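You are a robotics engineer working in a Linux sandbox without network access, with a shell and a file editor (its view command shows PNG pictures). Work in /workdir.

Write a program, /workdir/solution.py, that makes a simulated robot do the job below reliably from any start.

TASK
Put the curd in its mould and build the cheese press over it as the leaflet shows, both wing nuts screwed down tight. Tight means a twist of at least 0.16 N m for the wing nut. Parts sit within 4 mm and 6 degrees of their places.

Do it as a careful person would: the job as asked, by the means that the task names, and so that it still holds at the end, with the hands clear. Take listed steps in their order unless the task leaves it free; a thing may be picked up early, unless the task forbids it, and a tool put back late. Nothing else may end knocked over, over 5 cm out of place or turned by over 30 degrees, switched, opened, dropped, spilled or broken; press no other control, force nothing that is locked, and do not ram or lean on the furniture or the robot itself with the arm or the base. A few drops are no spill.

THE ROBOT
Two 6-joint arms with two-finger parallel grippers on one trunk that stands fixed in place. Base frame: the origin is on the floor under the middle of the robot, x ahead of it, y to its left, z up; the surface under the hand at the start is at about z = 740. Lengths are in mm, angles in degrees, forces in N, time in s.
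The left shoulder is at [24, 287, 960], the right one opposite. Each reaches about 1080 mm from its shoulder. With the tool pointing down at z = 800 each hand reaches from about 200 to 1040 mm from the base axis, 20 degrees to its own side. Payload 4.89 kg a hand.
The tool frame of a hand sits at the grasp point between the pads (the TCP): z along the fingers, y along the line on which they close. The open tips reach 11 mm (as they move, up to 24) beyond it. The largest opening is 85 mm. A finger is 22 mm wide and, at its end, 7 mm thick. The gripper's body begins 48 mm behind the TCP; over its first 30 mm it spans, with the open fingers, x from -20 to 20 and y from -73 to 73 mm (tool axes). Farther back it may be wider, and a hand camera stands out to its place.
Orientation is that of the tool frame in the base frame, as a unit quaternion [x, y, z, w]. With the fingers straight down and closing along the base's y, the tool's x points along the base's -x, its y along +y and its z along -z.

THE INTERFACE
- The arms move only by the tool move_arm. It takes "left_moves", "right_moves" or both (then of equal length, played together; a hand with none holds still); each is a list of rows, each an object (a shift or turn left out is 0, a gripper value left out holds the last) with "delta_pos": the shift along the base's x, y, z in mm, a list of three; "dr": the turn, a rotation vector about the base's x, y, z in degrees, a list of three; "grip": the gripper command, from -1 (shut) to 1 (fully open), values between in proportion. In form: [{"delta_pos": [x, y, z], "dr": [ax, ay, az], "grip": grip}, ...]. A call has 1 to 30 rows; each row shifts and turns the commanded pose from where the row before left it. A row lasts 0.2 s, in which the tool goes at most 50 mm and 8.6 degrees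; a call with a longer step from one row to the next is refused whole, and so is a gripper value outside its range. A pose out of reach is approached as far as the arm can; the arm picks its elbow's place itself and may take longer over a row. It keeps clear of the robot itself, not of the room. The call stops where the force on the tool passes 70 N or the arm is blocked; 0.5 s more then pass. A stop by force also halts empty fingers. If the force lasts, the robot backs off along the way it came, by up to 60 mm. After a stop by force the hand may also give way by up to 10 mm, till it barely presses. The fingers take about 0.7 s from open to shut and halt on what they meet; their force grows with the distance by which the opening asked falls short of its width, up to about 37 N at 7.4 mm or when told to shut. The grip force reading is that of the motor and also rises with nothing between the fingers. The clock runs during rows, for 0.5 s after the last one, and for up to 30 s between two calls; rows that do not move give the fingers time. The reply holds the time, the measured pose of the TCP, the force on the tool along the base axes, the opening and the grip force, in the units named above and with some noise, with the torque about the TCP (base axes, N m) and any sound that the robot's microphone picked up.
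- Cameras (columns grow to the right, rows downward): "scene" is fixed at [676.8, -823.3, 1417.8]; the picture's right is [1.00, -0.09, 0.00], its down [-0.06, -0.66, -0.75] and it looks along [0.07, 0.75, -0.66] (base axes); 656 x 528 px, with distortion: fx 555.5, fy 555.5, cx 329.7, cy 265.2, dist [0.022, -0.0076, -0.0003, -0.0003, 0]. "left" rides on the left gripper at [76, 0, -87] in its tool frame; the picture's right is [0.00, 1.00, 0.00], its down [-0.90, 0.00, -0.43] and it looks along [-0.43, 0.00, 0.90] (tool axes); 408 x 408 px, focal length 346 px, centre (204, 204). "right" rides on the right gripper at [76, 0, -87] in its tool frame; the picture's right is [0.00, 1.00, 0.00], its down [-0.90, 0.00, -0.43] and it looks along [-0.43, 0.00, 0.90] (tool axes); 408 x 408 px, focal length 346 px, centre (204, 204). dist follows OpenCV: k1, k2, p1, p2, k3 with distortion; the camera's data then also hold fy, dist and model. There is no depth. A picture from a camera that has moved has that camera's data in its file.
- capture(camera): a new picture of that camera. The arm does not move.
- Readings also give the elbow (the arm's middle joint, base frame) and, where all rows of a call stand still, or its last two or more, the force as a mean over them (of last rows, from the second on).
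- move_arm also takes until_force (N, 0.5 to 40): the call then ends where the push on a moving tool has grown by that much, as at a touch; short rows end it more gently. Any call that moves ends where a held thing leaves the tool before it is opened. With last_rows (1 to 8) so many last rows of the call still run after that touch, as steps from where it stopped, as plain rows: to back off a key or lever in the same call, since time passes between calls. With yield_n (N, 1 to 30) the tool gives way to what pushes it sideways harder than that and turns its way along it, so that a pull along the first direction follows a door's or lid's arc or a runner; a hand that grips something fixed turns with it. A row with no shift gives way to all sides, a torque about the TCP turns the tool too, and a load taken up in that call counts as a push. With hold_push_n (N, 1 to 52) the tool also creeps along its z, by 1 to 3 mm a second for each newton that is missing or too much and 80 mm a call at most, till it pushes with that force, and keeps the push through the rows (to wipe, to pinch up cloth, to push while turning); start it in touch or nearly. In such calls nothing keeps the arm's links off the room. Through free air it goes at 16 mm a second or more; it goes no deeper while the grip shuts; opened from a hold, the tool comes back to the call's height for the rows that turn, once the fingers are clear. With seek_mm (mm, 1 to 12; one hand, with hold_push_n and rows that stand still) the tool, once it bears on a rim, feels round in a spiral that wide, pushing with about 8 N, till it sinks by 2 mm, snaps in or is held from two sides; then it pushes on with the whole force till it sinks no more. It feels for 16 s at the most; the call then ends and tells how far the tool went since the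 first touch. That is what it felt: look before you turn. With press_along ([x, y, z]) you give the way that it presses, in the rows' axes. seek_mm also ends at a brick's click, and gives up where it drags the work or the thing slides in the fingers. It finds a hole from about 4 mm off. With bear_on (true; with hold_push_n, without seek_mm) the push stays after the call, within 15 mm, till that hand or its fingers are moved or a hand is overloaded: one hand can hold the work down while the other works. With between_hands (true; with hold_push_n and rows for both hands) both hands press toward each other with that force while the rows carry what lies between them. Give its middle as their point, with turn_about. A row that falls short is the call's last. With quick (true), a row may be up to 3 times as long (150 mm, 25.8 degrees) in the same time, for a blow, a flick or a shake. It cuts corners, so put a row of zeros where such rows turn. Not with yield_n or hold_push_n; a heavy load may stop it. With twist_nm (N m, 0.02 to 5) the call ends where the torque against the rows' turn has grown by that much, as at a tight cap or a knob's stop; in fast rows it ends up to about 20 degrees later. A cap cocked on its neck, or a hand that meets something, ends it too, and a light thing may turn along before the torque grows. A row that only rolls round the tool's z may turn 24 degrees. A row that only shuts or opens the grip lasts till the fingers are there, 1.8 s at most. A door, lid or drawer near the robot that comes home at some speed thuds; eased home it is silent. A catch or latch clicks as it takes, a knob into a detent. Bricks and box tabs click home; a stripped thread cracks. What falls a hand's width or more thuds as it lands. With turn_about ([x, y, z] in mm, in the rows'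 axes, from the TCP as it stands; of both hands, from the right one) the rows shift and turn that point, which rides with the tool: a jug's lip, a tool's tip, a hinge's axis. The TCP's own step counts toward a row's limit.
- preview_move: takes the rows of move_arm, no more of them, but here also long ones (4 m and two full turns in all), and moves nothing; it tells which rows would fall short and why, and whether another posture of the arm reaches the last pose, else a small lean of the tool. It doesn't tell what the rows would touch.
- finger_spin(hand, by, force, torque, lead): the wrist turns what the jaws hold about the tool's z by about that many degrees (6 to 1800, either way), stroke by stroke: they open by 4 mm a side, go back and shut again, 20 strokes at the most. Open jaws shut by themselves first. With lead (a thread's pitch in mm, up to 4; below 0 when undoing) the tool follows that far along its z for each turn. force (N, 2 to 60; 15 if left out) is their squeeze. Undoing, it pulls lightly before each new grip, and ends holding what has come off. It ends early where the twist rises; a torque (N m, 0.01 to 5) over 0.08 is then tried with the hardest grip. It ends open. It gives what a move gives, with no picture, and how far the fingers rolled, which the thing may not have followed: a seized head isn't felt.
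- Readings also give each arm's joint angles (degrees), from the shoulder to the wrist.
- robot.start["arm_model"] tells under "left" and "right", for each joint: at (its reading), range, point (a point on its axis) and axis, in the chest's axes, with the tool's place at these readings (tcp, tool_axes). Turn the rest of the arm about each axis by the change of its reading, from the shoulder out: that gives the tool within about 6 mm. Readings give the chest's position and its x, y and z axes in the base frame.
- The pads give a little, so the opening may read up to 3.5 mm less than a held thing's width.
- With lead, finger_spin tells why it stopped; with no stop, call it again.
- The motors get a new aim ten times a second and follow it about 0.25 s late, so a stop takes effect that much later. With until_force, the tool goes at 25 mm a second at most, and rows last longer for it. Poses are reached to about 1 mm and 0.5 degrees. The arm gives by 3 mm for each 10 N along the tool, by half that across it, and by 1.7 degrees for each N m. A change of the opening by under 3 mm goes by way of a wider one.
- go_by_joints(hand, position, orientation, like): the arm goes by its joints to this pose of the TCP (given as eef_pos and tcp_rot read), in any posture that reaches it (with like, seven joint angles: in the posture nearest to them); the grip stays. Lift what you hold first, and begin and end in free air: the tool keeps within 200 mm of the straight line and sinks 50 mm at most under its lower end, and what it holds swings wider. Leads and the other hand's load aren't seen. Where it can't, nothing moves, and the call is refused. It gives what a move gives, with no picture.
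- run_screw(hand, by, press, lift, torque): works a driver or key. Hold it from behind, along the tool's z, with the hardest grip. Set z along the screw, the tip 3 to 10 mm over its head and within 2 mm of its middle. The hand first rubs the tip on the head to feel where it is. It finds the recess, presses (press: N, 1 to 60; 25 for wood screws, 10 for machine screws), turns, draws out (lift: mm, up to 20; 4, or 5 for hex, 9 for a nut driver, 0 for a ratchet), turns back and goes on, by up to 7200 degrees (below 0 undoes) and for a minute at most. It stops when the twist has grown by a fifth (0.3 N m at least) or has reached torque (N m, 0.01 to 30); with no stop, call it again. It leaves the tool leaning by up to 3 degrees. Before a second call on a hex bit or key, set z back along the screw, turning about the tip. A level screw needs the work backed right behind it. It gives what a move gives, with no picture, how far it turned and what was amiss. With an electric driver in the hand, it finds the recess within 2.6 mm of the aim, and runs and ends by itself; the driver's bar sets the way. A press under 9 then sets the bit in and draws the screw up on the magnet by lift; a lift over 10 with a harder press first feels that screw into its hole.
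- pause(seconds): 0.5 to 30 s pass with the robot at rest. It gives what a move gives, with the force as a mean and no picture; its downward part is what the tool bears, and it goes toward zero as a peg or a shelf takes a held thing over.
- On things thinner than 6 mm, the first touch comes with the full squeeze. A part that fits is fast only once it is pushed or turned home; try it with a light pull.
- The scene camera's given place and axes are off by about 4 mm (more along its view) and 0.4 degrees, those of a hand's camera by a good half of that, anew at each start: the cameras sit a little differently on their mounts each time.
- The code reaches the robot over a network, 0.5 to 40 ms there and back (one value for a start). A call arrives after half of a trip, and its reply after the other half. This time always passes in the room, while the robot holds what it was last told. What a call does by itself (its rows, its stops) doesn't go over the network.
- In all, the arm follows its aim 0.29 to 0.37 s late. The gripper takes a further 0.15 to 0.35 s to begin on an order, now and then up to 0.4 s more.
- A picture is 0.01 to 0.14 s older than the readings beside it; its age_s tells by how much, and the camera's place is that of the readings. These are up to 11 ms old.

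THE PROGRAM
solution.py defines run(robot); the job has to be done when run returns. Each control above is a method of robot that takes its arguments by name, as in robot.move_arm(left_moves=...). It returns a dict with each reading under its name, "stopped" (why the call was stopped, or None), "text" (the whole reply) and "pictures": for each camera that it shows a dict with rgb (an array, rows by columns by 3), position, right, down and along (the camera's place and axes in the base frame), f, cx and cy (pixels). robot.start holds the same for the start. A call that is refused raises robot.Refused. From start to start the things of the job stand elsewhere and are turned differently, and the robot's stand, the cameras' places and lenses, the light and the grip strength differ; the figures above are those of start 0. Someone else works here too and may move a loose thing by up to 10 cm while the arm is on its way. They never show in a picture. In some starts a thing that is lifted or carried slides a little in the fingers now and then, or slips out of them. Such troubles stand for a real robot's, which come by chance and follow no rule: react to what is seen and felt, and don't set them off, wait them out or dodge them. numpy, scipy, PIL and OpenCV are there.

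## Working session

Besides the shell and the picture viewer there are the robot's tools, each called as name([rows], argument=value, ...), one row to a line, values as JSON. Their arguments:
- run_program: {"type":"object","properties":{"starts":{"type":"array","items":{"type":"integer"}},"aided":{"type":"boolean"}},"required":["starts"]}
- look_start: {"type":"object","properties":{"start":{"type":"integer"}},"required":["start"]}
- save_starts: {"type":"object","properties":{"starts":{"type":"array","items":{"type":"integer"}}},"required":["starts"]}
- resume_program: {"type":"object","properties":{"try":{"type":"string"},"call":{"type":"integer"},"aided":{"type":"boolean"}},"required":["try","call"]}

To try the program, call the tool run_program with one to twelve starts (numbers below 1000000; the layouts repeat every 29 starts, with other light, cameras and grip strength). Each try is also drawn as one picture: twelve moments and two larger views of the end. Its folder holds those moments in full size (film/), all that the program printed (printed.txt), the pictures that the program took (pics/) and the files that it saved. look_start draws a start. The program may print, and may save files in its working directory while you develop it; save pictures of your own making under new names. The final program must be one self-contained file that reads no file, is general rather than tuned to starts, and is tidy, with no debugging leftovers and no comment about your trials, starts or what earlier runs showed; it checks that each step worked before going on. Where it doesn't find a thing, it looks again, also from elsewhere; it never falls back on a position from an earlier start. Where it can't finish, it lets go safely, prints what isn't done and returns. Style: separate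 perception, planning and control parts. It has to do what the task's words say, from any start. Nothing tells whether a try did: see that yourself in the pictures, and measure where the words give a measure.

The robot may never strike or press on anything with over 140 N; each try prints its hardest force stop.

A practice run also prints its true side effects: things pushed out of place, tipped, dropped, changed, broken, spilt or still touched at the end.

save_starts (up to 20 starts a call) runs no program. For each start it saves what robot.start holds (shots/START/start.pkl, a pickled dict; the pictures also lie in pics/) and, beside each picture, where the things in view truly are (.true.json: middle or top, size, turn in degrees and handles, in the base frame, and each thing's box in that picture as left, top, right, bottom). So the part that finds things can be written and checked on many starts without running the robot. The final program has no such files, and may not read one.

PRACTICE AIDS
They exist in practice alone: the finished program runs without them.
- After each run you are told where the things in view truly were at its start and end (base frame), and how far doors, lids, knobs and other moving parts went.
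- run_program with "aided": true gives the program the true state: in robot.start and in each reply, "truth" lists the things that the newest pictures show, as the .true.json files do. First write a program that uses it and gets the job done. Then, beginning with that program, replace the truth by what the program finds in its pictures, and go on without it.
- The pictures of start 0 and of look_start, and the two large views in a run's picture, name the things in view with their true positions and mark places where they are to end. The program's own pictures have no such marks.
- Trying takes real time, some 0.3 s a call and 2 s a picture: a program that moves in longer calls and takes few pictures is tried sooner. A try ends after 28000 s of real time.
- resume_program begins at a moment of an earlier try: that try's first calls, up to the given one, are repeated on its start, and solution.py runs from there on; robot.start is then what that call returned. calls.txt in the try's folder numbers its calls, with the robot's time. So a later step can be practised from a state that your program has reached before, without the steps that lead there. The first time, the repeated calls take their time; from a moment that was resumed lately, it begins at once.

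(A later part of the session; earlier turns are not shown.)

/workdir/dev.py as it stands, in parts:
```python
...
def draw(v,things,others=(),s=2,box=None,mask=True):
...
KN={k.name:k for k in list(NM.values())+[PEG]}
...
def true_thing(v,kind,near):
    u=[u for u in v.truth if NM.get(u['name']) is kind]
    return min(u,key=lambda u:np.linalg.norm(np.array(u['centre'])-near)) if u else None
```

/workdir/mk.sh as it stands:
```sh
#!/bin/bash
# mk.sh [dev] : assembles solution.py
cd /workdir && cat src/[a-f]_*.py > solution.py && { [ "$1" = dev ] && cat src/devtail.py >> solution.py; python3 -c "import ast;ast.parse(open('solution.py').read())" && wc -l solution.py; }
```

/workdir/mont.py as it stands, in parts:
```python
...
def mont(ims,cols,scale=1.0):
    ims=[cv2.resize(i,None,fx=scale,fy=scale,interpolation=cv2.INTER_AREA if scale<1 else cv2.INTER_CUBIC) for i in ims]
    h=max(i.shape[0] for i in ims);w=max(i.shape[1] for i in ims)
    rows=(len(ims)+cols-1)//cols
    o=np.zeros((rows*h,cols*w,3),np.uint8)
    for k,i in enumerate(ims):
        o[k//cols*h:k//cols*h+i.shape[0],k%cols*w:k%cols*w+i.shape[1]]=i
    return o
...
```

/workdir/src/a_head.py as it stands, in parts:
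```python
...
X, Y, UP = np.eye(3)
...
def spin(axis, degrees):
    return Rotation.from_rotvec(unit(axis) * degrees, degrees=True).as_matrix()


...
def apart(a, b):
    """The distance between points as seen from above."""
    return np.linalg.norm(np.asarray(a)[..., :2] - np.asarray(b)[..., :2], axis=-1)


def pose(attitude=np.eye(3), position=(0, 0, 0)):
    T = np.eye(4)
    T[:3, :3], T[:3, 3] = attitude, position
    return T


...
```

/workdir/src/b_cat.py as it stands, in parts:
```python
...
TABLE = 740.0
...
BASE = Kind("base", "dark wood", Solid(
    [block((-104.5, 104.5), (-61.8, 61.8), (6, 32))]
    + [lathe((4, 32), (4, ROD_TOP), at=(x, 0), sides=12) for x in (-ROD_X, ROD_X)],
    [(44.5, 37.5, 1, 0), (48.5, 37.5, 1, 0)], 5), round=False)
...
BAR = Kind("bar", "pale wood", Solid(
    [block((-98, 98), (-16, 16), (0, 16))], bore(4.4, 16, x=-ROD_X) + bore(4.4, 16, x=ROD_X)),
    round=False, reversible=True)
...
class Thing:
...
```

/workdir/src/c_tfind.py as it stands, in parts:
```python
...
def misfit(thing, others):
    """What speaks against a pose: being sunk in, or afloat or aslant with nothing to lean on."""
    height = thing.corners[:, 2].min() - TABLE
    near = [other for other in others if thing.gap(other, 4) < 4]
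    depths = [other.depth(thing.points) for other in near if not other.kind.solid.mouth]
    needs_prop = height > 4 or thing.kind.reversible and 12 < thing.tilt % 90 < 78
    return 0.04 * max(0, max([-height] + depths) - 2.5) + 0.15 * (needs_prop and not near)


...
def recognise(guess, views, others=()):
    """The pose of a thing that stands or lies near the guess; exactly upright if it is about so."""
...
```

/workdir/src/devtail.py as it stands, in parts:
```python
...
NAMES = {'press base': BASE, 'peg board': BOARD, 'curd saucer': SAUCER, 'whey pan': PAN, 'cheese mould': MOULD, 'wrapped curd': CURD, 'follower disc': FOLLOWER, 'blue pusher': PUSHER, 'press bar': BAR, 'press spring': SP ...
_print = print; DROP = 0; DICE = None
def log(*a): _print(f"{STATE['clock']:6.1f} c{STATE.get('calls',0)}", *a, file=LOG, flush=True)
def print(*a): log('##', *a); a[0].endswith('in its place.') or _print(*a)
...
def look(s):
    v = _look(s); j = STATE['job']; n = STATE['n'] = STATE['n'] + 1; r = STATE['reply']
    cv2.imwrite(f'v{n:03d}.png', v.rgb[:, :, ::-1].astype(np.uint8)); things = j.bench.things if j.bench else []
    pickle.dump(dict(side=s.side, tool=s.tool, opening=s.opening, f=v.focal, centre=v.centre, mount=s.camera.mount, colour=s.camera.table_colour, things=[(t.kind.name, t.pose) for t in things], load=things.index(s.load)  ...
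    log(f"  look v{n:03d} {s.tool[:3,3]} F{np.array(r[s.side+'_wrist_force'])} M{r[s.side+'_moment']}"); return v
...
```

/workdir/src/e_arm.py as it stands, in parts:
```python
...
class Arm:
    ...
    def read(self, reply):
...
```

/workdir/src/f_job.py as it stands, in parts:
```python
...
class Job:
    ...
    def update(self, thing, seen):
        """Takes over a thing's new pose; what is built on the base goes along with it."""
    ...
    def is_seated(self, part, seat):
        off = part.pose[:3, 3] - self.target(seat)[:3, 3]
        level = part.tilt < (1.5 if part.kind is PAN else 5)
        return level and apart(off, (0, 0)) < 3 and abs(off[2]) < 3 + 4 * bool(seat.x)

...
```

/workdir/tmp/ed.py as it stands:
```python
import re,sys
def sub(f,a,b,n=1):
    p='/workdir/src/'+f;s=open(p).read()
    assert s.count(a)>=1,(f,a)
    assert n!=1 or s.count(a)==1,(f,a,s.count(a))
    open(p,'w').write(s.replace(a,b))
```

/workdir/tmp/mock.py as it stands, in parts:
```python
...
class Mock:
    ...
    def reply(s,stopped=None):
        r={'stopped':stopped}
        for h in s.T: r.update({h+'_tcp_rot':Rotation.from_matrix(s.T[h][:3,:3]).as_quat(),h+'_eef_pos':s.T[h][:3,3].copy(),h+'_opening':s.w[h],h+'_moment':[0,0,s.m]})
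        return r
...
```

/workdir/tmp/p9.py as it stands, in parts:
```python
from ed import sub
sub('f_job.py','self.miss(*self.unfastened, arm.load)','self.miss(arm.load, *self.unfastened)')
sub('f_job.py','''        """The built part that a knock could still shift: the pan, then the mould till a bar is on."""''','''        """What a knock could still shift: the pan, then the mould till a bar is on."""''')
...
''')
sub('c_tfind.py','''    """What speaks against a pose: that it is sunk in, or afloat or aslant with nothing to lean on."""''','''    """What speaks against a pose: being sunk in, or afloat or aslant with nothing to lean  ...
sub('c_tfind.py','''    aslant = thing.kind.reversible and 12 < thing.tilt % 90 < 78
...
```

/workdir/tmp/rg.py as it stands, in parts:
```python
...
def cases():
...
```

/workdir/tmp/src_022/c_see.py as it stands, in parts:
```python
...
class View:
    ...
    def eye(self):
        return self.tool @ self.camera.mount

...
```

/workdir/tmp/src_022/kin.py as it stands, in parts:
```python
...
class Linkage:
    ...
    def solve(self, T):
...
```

```bash
cd /workdir && export OMP_NUM_THREADS=1 OPENBLAS_NUM_THREADS=1; (python3 tmp/rg.py new 0 2 > tmp/rg0.txt 2>&1 &); (python3 tmp/rg.py new 1 2 > tmp/rg1.txt 2>&1 &) ; cat > tmp/rc.py <<'E'
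import pickle,sys,numpy as np
def load(n):
    d={}
    for k in(0,1): d.update(pickle.load(open(f'/workdir/tmp/{n}{k}.pkl','rb')))
    return d
REV=('curd','pusher','bar','spring','washer')
def err(r):
    u=r['u'];t=u['tilt'];t=min(t,180-t) if r['kind'] in REV else t
    return np.linalg.norm(r['mid']-u['centre']),abs(r['tilt']-t)
def bad(r):
    e,t=err(r);return e>(2.5 if r['u']['tilt']<2 else 6) or t>8
def fmt(r): 
    return f"q{r['q']:.2f} e{err(r)[0]:.1f} t{r['tilt']:.1f}" if r['real'] else f"q{r['q']:.2f} t{r['tilt']:.0f}"
D=[load(n) for n in sys.argv[1:]]
for n,d in zip(sys.argv[1:],D):
    R=[r for r in d.values() if r['real']];F=[r for r in d.values() if not r['real']]
    print(n,'real',len(R),'bad',sum(map(bad,R)),'q<.58',sum(r['q']<.58 for r in R),'needless tilt',sum(r['tilt']>.5 and r['u']['tilt'] in(0,180) for r in R),'false',len(F),'q>.45',sum(r['q']>.45 for r in F),'q>.58',sum(r['q']>.58 for r in F),'time',np.mean([r['t'] for r in d.values()]).round(1))
for k,r in sorted(D[-1].items()):
    rs=[d[k] for d in D if k in d]
    if (r['real'] and (any(map(bad,rs)) or r['q']<.5)) or (not r['real'] and r['q']>.45): print(k[0][:3],k[0][9:],k[1],r['kind'],f"T{r['u']['tilt']} z{r['u']['foot_top_z'][0]:.0f}" if r['real'] else 'FALSE',' | '.join(map(fmt,rs)))
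E
python3 tmp/rc.py old | head -70
```

```text
old real 446 bad 37 q<.58 9 needless tilt 34 false 106 q>.45 40 q>.58 22 time 1.9
018 1 27 wing nut T0 z750 q0.56 e10.3 t178.3
018 11 15 spring T0 z740 q0.81 e41.4 t0.0
018 16 80 wing nut FALSE q0.49 t88
018 19 31 pan T0 z774 q0.82 e2.7 t0.0
018 19 63 spring FALSE q0.78 t0
018 19 113 wing nut T0 z740 q0.82 e2.6 t0.4
018 19 130 wing nut T0 z740 q0.81 e2.6 t0.6
018 21 15 spring T0 z750 q0.86 e3.2 t0.0
018 21 24 wing nut T0 z740 q0.84 e2.7 t0.2
018 21 31 pan T0 z774 q0.77 e2.9 t0.0
018 21 86 wing nut T0 z740 q0.81 e2.6 t0.2
019 14 46 pan T0 z774 q0.78 e3.0 t0.0
019 2 37 pan T0 z740 q0.71 e18.5 t178.6
019 2 81 bar T0 z740 q0.68 e25.2 t0.0
019 22 15 spring FALSE q0.54 t0
020 28 47 mould T0 z778 q0.44 e24.7 t172.2
021 100 79 mould FALSE q0.53 t138
021 100 110 mould FALSE q0.46 t75
021 100 113 mould FALSE q0.58 t138
021 104 24 wing nut FALSE q0.56 t119
021 105 96 washer FALSE q0.49 t59
021 105 99 washer FALSE q0.50 t89
021 105 102 washer FALSE q0.61 t57
021 105 108 washer FALSE q0.50 t77
021 105 111 washer FALSE q0.69 t51
021 105 116 washer FALSE q0.63 t57
021 105 124 washer FALSE q0.49 t88
021 105 134 washer FALSE q0.63 t57
021 105 151 washer FALSE q0.52 t56
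021 111 15 spring T0 z740 q0.84 e2.5 t0.3
021 111 18 spring T0 z740 q0.82 e2.7 t1.0
021 111 24 wing nut T0 z740 q0.83 e2.5 t0.3
021 111 58 spring T0 z740 q0.79 e3.1 t0.0
021 91 54 pan FALSE q0.55 t124
021 91 68 pan FALSE q0.52 t124
021 91 71 pan FALSE q0.72 t131
021 91 97 mould FALSE q0.45 t47
021 91 111 mould FALSE q0.51 t123
021 91 114 mould FALSE q0.50 t45
021 92 18 spring T0 z740 q0.83 e2.7 t0.5
021 92 35 wing nut T0 z740 q0.80 e3.0 t0.0
021 92 107 wing nut T0 z740 q0.80 e2.6 t0.2
024 100 90 spring FALSE q0.59 t0
024 105 74 bar T0 z740 q0.65 e14.3 t0.6
024 106 58 spring FALSE q0.80 t0
024 200 137 spring FALSE q0.82 t0
024 200 155 spring FALSE q0.85 t0
024 202 150 washer FALSE q0.50 t63
024 202 167 washer T0 z774 q0.49 e5.2 t0.0
024 202 170 washer T0 z774 q0.50 e2.2 t33.5
024 202 178 washer T0 z774 q0.61 e5.7 t30.1
024 202 184 washer FALSE q0.46 t74
024 202 198 washer T0 z774 q0.54 e4.1 t46.2
024 202 215 washer FALSE q0.59 t57
024 202 235 washer T0 z774 q0.55 e6.5 t26.0
024 204 21 wing nut T0 z750 q0.55 e9.9 t172.7
024 204 27 wing nut T0 z750 q0.64 e10.6 t178.7
024 204 30 wing nut FALSE q0.61 t130
024 204 33 wing nut FALSE q0.66 t115
024 204 44 wing nut FALSE q0.68 t100
024 204 47 wing nut FALSE q0.62 t135
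024 204 50 wing nut FALSE q0.62 t120
024 204 61 wing nut FALSE q0.62 t51
024 204 64 wing nut FALSE q0.64 t127
024 204 67 wing nut FALSE q0.63 t112
024 204 78 wing nut FALSE q0.51 t118
024 204 81 wing nut FALSE q0.66 t124
024 204 84 wing nut FALSE q0.59 t106
024 205 38 mould T0 z740 q0.28 e21.7 t43.4
```

```bash
cd /workdir && python3 - <<'E'
import pickle,numpy as np,collections
np.set_printoptions(precision=1,suppress=True)
d={}
for k in(0,1): d.update(pickle.load(open(f'tmp/old{k}.pkl','rb')))
R=collections.defaultdict(list)
for (run,n),r in sorted(d.items()):
    if r['real'] and r['kind'] in('spring','wing nut') and r['u']['tilt']==0 and r['q']>.7:
        side=pickle.load(open(f'runs/{run}/v{n:03d}.pkl','rb'))['side']
        R[run,side[0]].append(r['mid']-r['u']['centre'])
for k,v in R.items():
    v=np.array(v)
    if np.abs(v).max()>1.4: print(k,len(v),'xy',v[:,:2].mean(0),'z',v[:,2])
print(len(R))
E
```

```text
('018_start0', 'l') 2 xy [-0.3  0.2] z [-1.9 -2.1]
('018_start11', 'r') 4 xy [ 9.1 -5.1] z [-0.  0. -0. -0.]
('018_start19', 'l') 5 xy [-0.1 -0. ] z [-2.2 -2.5 -2.5 -2.3 -2.3]
('018_start21', 'r') 3 xy [-0.  -0.3] z [-3.1 -2.2 -2.7]
('018_start21', 'l') 1 xy [-0.2 -0.1] z [-2.6]
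('019_start15', 'l') 4 xy [0.  0.2] z [-1.8 -1.7 -1.5 -1.2]
('021_start111', 'r') 6 xy [-0.  -0.1] z [-2.5 -2.7 -2.3 -2.5 -3.1 -2.4]
('021_start92', 'r') 5 xy [-0.2 -0. ] z [-2.7 -2.3 -3.  -2.  -2.6]
('024_start203', 'l') 2 xy [0.1 0.1] z [-2.4 -2.1]
('024_start206', 'l') 2 xy [0.1 0.3] z [-2.5 -2.4]
('024_start91', 'r') 4 xy [ 0. -0.] z [-2.9 -2.2 -2.5 -2.6]
80
```

```bash
cd /workdir/tmp && python3 - <<'E'
from ed import sub
sub('f_job.py','apart(off, (0, 0)) < 3 and abs(off[2]) < 3 + 4 * bool(seat.x)','apart(off, (0, 0)) < 3 and -6 < off[2] < 3 + 4 * bool(seat.x)')
E
sleep 560; ls new*; cat rg0.txt
```

```text
ls: cannot access 'new*': No such file or directory
```

```bash
cd /workdir; for i in $(seq 56); do [ -f tmp/new0.pkl -a -f tmp/new1.pkl ] && break; sleep 10; done; python3 tmp/rc.py old new | grep -v "e[23]\.[0-9] t[01]\.[0-9] | q0.[678][0-9] e[0-3]\.[0-9] t[01]\.[0-9]$" | head -60
```

```text
old real 446 bad 37 q<.58 9 needless tilt 34 false 106 q>.45 40 q>.58 22 time 1.9
new real 446 bad 21 q<.58 2 needless tilt 20 false 106 q>.45 30 q>.58 13 time 2.2
018 1 27 wing nut T0 z750 q0.56 e10.3 t178.3 | q0.78 e0.3 t0.0
018 1 79 bar T0 z740 q0.88 e1.0 t0.5 | q0.69 e25.3 t0.0
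018 11 15 spring T0 z740 q0.81 e41.4 t0.0 | q0.81 e41.4 t0.0
018 16 95 washer FALSE q0.00 t0 | q0.77 t0
018 19 63 spring FALSE q0.78 t0 | q0.78 t0
019 2 37 pan T0 z740 q0.71 e18.5 t178.6 | q0.77 e0.8 t0.0
019 2 81 bar T0 z740 q0.68 e25.2 t0.0 | q0.82 e0.3 t0.0
019 22 15 spring FALSE q0.54 t0 | q0.54 t0
020 28 47 mould T0 z778 q0.44 e24.7 t172.2 | q0.32 e10.1 t0.0
021 100 79 mould FALSE q0.53 t138 | q0.53 t139
021 100 110 mould FALSE q0.46 t75 | q0.46 t76
021 100 113 mould FALSE q0.58 t138 | q0.49 t81
021 105 96 washer FALSE q0.49 t59 | q0.51 t49
021 105 111 washer FALSE q0.69 t51 | q0.57 t51
021 105 116 washer FALSE q0.63 t57 | q0.47 t58
021 105 124 washer FALSE q0.49 t88 | q0.64 t0
021 105 134 washer FALSE q0.63 t57 | q0.48 t57
021 105 142 washer FALSE q0.43 t47 | q0.57 t0
021 106 15 spring T90 z737 q0.73 e1.2 t87.9 | q0.69 e2.1 t80.3
021 91 48 pan FALSE q0.40 t88 | q0.48 t80
021 91 54 pan FALSE q0.55 t124 | q0.47 t129
021 91 68 pan FALSE q0.52 t124 | q0.55 t109
021 91 71 pan FALSE q0.72 t131 | q0.69 t131
021 91 77 mould FALSE q0.40 t103 | q0.46 t38
021 91 97 mould FALSE q0.45 t47 | q0.48 t98
021 91 114 mould FALSE q0.50 t45 | q0.52 t55
021 92 15 spring FALSE q0.00 t0 | q0.80 t0
021 92 21 spring FALSE q0.00 t0 | q0.79 t0
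021 92 35 wing nut T0 z740 q0.80 e3.0 t0.0 | q0.63 e1.0 t6.8
021 92 107 wing nut T0 z740 q0.80 e2.6 t0.2 | q0.76 e2.3 t2.9
024 100 90 spring FALSE q0.59 t0 | q0.59 t0
024 105 74 bar T0 z740 q0.65 e14.3 t0.6 | q0.82 e0.5 t0.0
024 106 58 spring FALSE q0.80 t0 | q0.80 t0
024 200 15 spring FALSE q0.17 t63 | q0.79 t0
024 200 21 spring FALSE q0.24 t34 | q0.82 t0
024 200 137 spring FALSE q0.82 t0 | q0.83 t0
024 200 155 spring FALSE q0.85 t0 | q0.85 t0
024 202 139 washer FALSE q0.45 t57 | q0.48 t57
024 202 153 washer FALSE q0.42 t52 | q0.50 t69
024 202 167 washer T0 z774 q0.49 e5.2 t0.0 | q0.84 e0.7 t0.0
024 202 170 washer T0 z774 q0.50 e2.2 t33.5 | q0.87 e0.6 t0.0
024 202 178 washer T0 z774 q0.61 e5.7 t30.1 | q0.89 e0.7 t0.0
024 202 198 washer T0 z774 q0.54 e4.1 t46.2 | q0.88 e0.6 t0.0
024 202 215 washer FALSE q0.59 t57 | q0.91 t0
024 202 235 washer T0 z774 q0.55 e6.5 t26.0 | q0.87 e0.6 t0.0
024 204 21 wing nut T0 z750 q0.55 e9.9 t172.7 | q0.77 e0.5 t0.0
024 204 27 wing nut T0 z750 q0.64 e10.6 t178.7 | q0.76 e0.6 t0.0
024 205 38 mould T0 z740 q0.28 e21.7 t43.4 | q0.66 e0.5 t0.0
024 205 44 mould T0 z740 q0.78 e0.9 t179.9 | q0.78 e0.9 t179.9
024 206 24 wing nut T15 z736 q0.59 e2.3 t0.0 | q0.82 e0.4 t14.3
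024 207 31 pan T2 z774 q0.74 e19.7 t178.3 | q0.83 e0.5 t2.2
```

```bash
cd /workdir; cat > tmp/r1.py <<'E'
import sys;A=sys.argv[1:];__name__='x'
exec(open('tmp/rg.py').read())
C={(c[0],c[2][0]):c for c in cases() if c[2]}
def case(run,n):
    _,kind,ns,l=C[run,n];L=[look(run,k) for k in ns];V=[x[0] for x in L];th=L[-1][1];K=KN[kind]
    M=sum(np.eye(3)-np.outer(v.eye[:3,2],v.eye[:3,2]) for v in V);b=sum((np.eye(3)-np.outer(v.eye[:3,2],v.eye[:3,2]))@v.eye[:3,3] for v in V);p=np.linalg.solve(M,b)
    u=true_thing(V[-1],K,p);o=p-K.solid.middle
    if o[2]<TABLE+7: o[2]=TABLE
    return Thing(K,pose(spin(UP,u['yaw'] if K in(BAR,BASE) else 0),o)),V,th,u
ims=[]
for a in A:
    r,s,n=a.split(':');run=f'{r}_start{s}';g,V,th,u=case(run,int(n));print(a,'guess err',g.middle-u['centre'],'tilt',u['tilt'],end=' -> ')
    for k in range(3):
        t=recognise(g,V,th);print(f'q{t.quality:.2f} m{misfit(t,th):.2f} {t.middle-u["centre"]} t{t.tilt:.0f}',end=' | ')
    print();ims+=[cv2.resize(draw(v,[t],th,3,(t.middle,min(400,max(130,t.kind.solid.radius*4))),mask=False),(330,330)) for v in (V+V)[:3]]
cv2.imwrite('tmp/a.png',mont(ims,6,1))
E
export OMP_NUM_THREADS=1 OPENBLAS_NUM_THREADS=1; python3 tmp/r1.py 018:1:79 020:28:47 021:106:15 021:92:35 024:205:44 021:105:124
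```

```text
018:1:79 guess err [ 0.46 -0.79  9.17] tilt 0 -> q0.83 m0.00 [-0.1  -0.44  0.01] t0 | q0.83 m0.00 [-0.12 -0.41  0.01] t0 | q0.83 m0.00 [-0.11 -0.42  0.01] t0 | 
020:28:47 guess err [ 0.45  0.15 10.13] tilt 0 -> q0.35 m0.00 [-0.29 -0.72 10.13] t0 | q0.35 m0.00 [-1.34 -1.5  10.13] t0 | q0.34 m0.00 [-0.17 -0.68 10.13] t0 | 
021:106:15 guess err [-6.07 -2.7   6.  ] tilt 90 -> q0.72 m0.00 [0.58 0.24 0.97] t86 | q0.74 m0.00 [0.57 0.28 0.91] t89 | q0.75 m0.00 [0.62 0.27 0.85] t87 | 
021:92:35 guess err [1.19 0.54 0.  ] tilt 0 -> q0.67 m0.00 [-0.29  0.16 -1.64] t4 | q0.78 m0.02 [ 0.07 -0.03 -3.01] t0 | q0.78 m0.02 [ 0.07 -0.04 -3.01] t0 | 
024:205:44 guess err [-4.71  1.33  0.  ] tilt 0 -> q0.69 m0.00 [-0.67  0.17  0.  ] t0 | q0.78 m0.00 [-0.6   0.18  0.62] t180 | q0.78 m0.00 [-0.62  0.17  0.65] t180 | 
021:105:124 guess err [-45.01 -19.94   0.5 ] tilt 0 -> q0.64 m0.00 [0.4  0.23 0.5 ] t0 | q0.64 m0.00 [0.41 0.22 0.5 ] t0 | q0.16 m0.00 [-38.74 -48.99  34.5 ] t0 | 
```

View /workdir/tmp/a.png

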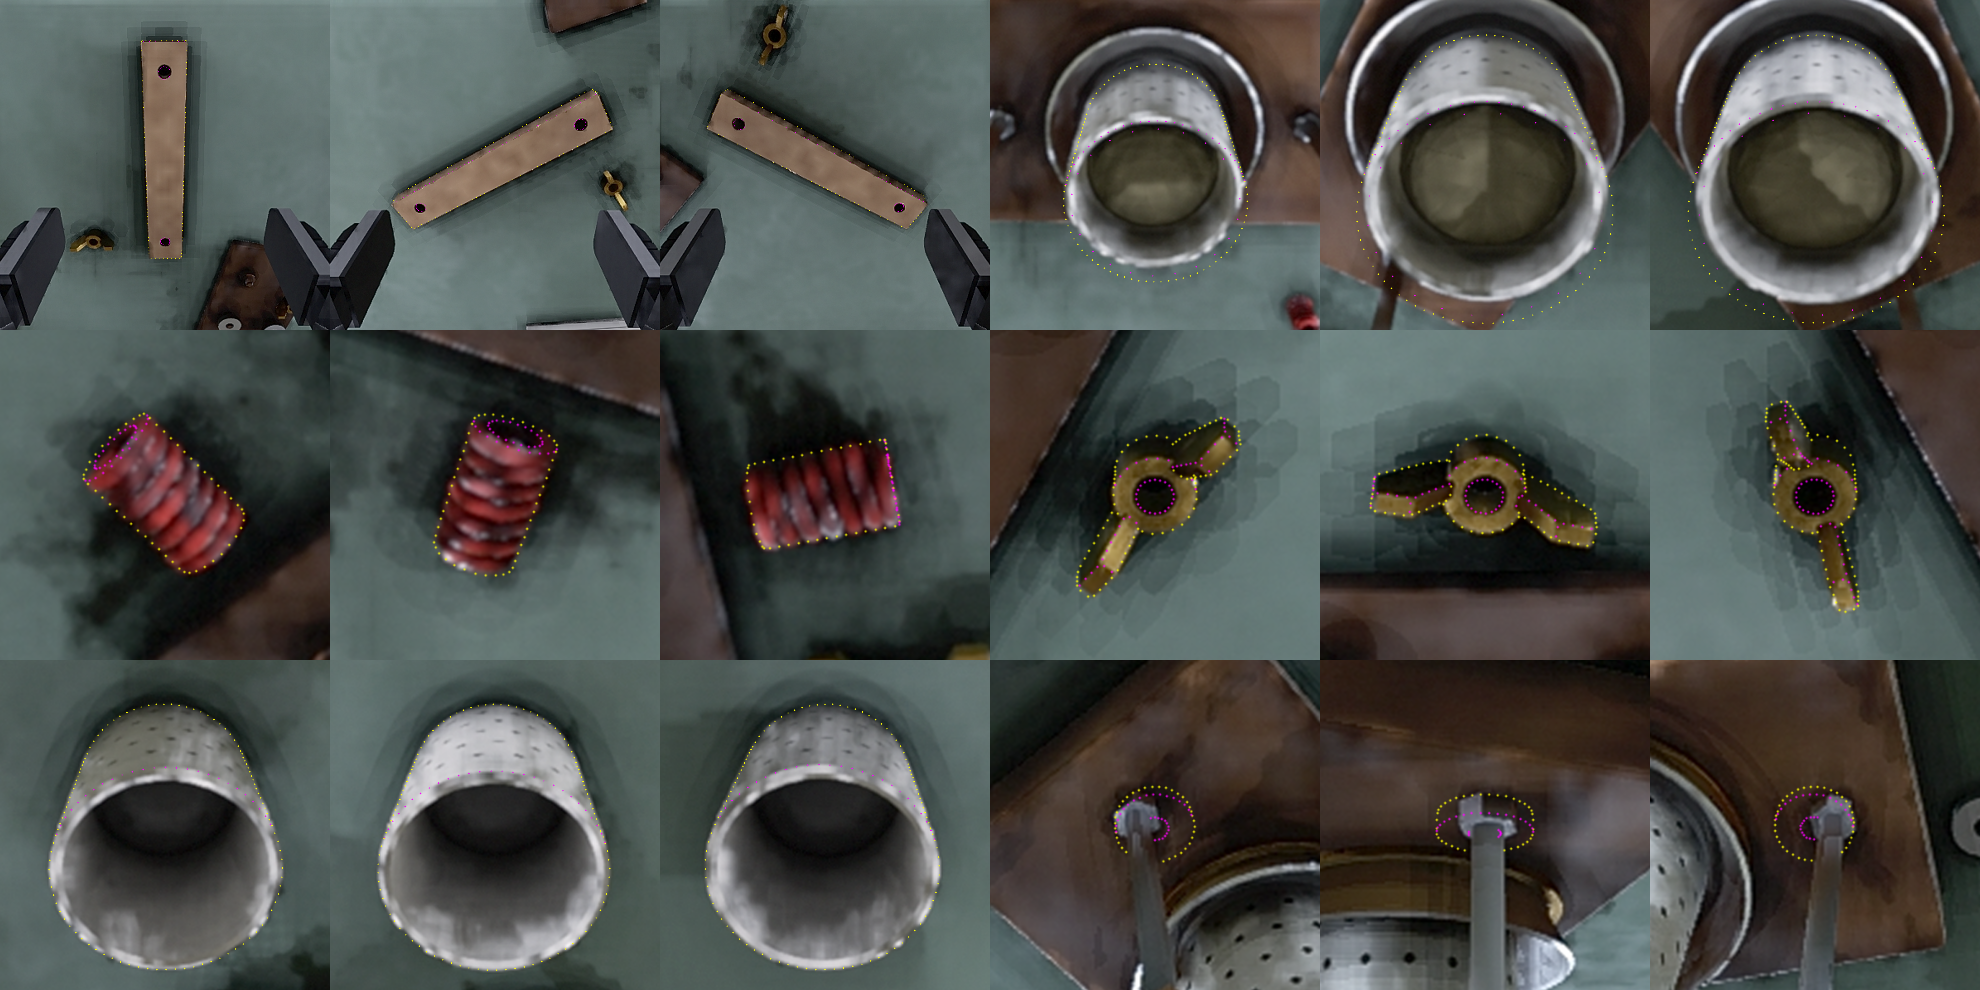

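```bash
cd /workdir/tmp && python3 - <<'E'
from ed import sub
sub('c_tfind.py','''    """What speaks against a pose: being sunk in, or afloat or aslant with nothing to lean on."""''','''    """What speaks against a pose: being sunk in, afloat or aslant with nothing to lean on, or
    upside down for a vessel, which looks much the same that way."""''')
sub('c_tfind.py','''    return 0.04 * max(0, max([-height] + depths) - 2.5) + 0.15 * (needs_prop and not near)
''','''    unlikely = (needs_prop and not near) or (thing.kind.solid.mouth > 0 and thing.tilt > 135)
    return 0.04 * max(0, max([-height] + depths) - 2.5) + 0.15 * unlikely
''')
sub('c_tfind.py','''height > 4 or thing.kind.reversible and 12 < thing.tilt % 90 < 78''','''height > 4 or (thing.kind.reversible and 12 < thing.tilt % 90 < 78)''')
E
sed -i "s/h+'_opening':s.w\[h\],/h+'_opening':s.w[h],h+'_grasp_force':30,/" mock.py; cd ..; export OMP_NUM_THREADS=1 OPENBLAS_NUM_THREADS=1; ./mk.sh; awk 'length>100' solution.py; (python3 tmp/mock.py 0 4 19 3 > tmp/m1.txt 2>&1 &) ; python3 tmp/mock.py 13 18 7 22 > tmp/m2.txt 2>&1; sleep 15; cat tmp/m1.txt tmp/m2.txt | cut -c1-330; python3 tmp/sv.py 024_start204 024_start202 021_start91 018_start1 018_start19
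```

```text
2091 solution.py
0 cpu 17 sim 1045 calls 460 pics 87 panL moulL curdL follL pushL barR spriR spriR[g3.0] barR washR washR nutR nutR(t118,l48,w42) >10 nutL OK []
4 cpu 24 sim 1111 calls 482 pics 93 panL moulL curdL follL pushL barR spriL spriL(t0,l30,w18) >0 spriL nutR >0 barR washR washR nutL nutR OK []
19 cpu 23 sim 1224 calls 541 pics 111 panL moulL curdL follL pushL barR[g0.8] spriR spriR(t89,l30,w18) >0 spriR nutR(t92,l0,w19) >90 barR washR washR nutR(t118,l0,w23) >118 nutR(t90,l11,w42) >20 nutL nutR(t118,l48,w42) >10 nutR OK []
3 cpu 36 sim 1240 calls 529 pics 105 panL moulL curdR follL pushL nutR(t29,l3,w16) >0 barR spriR spriR >0 spriL barR washR washR >0 washL nutL nutR(t0,l20,w42) >0 nutL OK []
13 cpu 31 sim 1484 calls 630 pics 134 baseL panL moulL curdL follL pushL barR >0 barL spriL(t0,l50,w18) >0 spriL spriR >0 spriL barR >0 barL washR >0 washL washR >0 washL nutR(t0,l10,w16) >0 nutL nutR >0 nutL OK []
18 cpu 26 sim 1283 calls 549 pics 111 panL moulL curdR follL(t0,l20,w14) >0 follL pushL barR spriR spriL(t0,l50,w18) >0 spriL barR(t0,l20,w32) >0 barR washR washR >0 washL nutR nutL(t118,l38,w42) >20 nutL OK []
7 cpu 15 sim 1086 calls 471 pics 92 baseL panL moulL curdL follL pushL barR spriR spriL barR washR washR nutR[g2.2] nutR(t0,l10,w16) >0 nutR OK []
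22 cpu 19 sim 1028 calls 452 pics 87 panL moulL curdL follL pushL barR spriR spriR barR washR washR nutR[g2.9] nutR(t90,l30,w42) >0 nutR OK []
024_start204 7s room min 90 
024_start202 6s room min 111 
021_start91 6s room min 90 
018_start1 6s room min 87 
018_start19 7s room min 184 
```

```bash
cd /workdir && sed -i 's/DROP = 0;/DROP = 0.3;/' src/devtail.py && ./mk.sh dev && rm -rf tmp/src_025 && cp -r src tmp/src_025
```

```text
2159 solution.py
```

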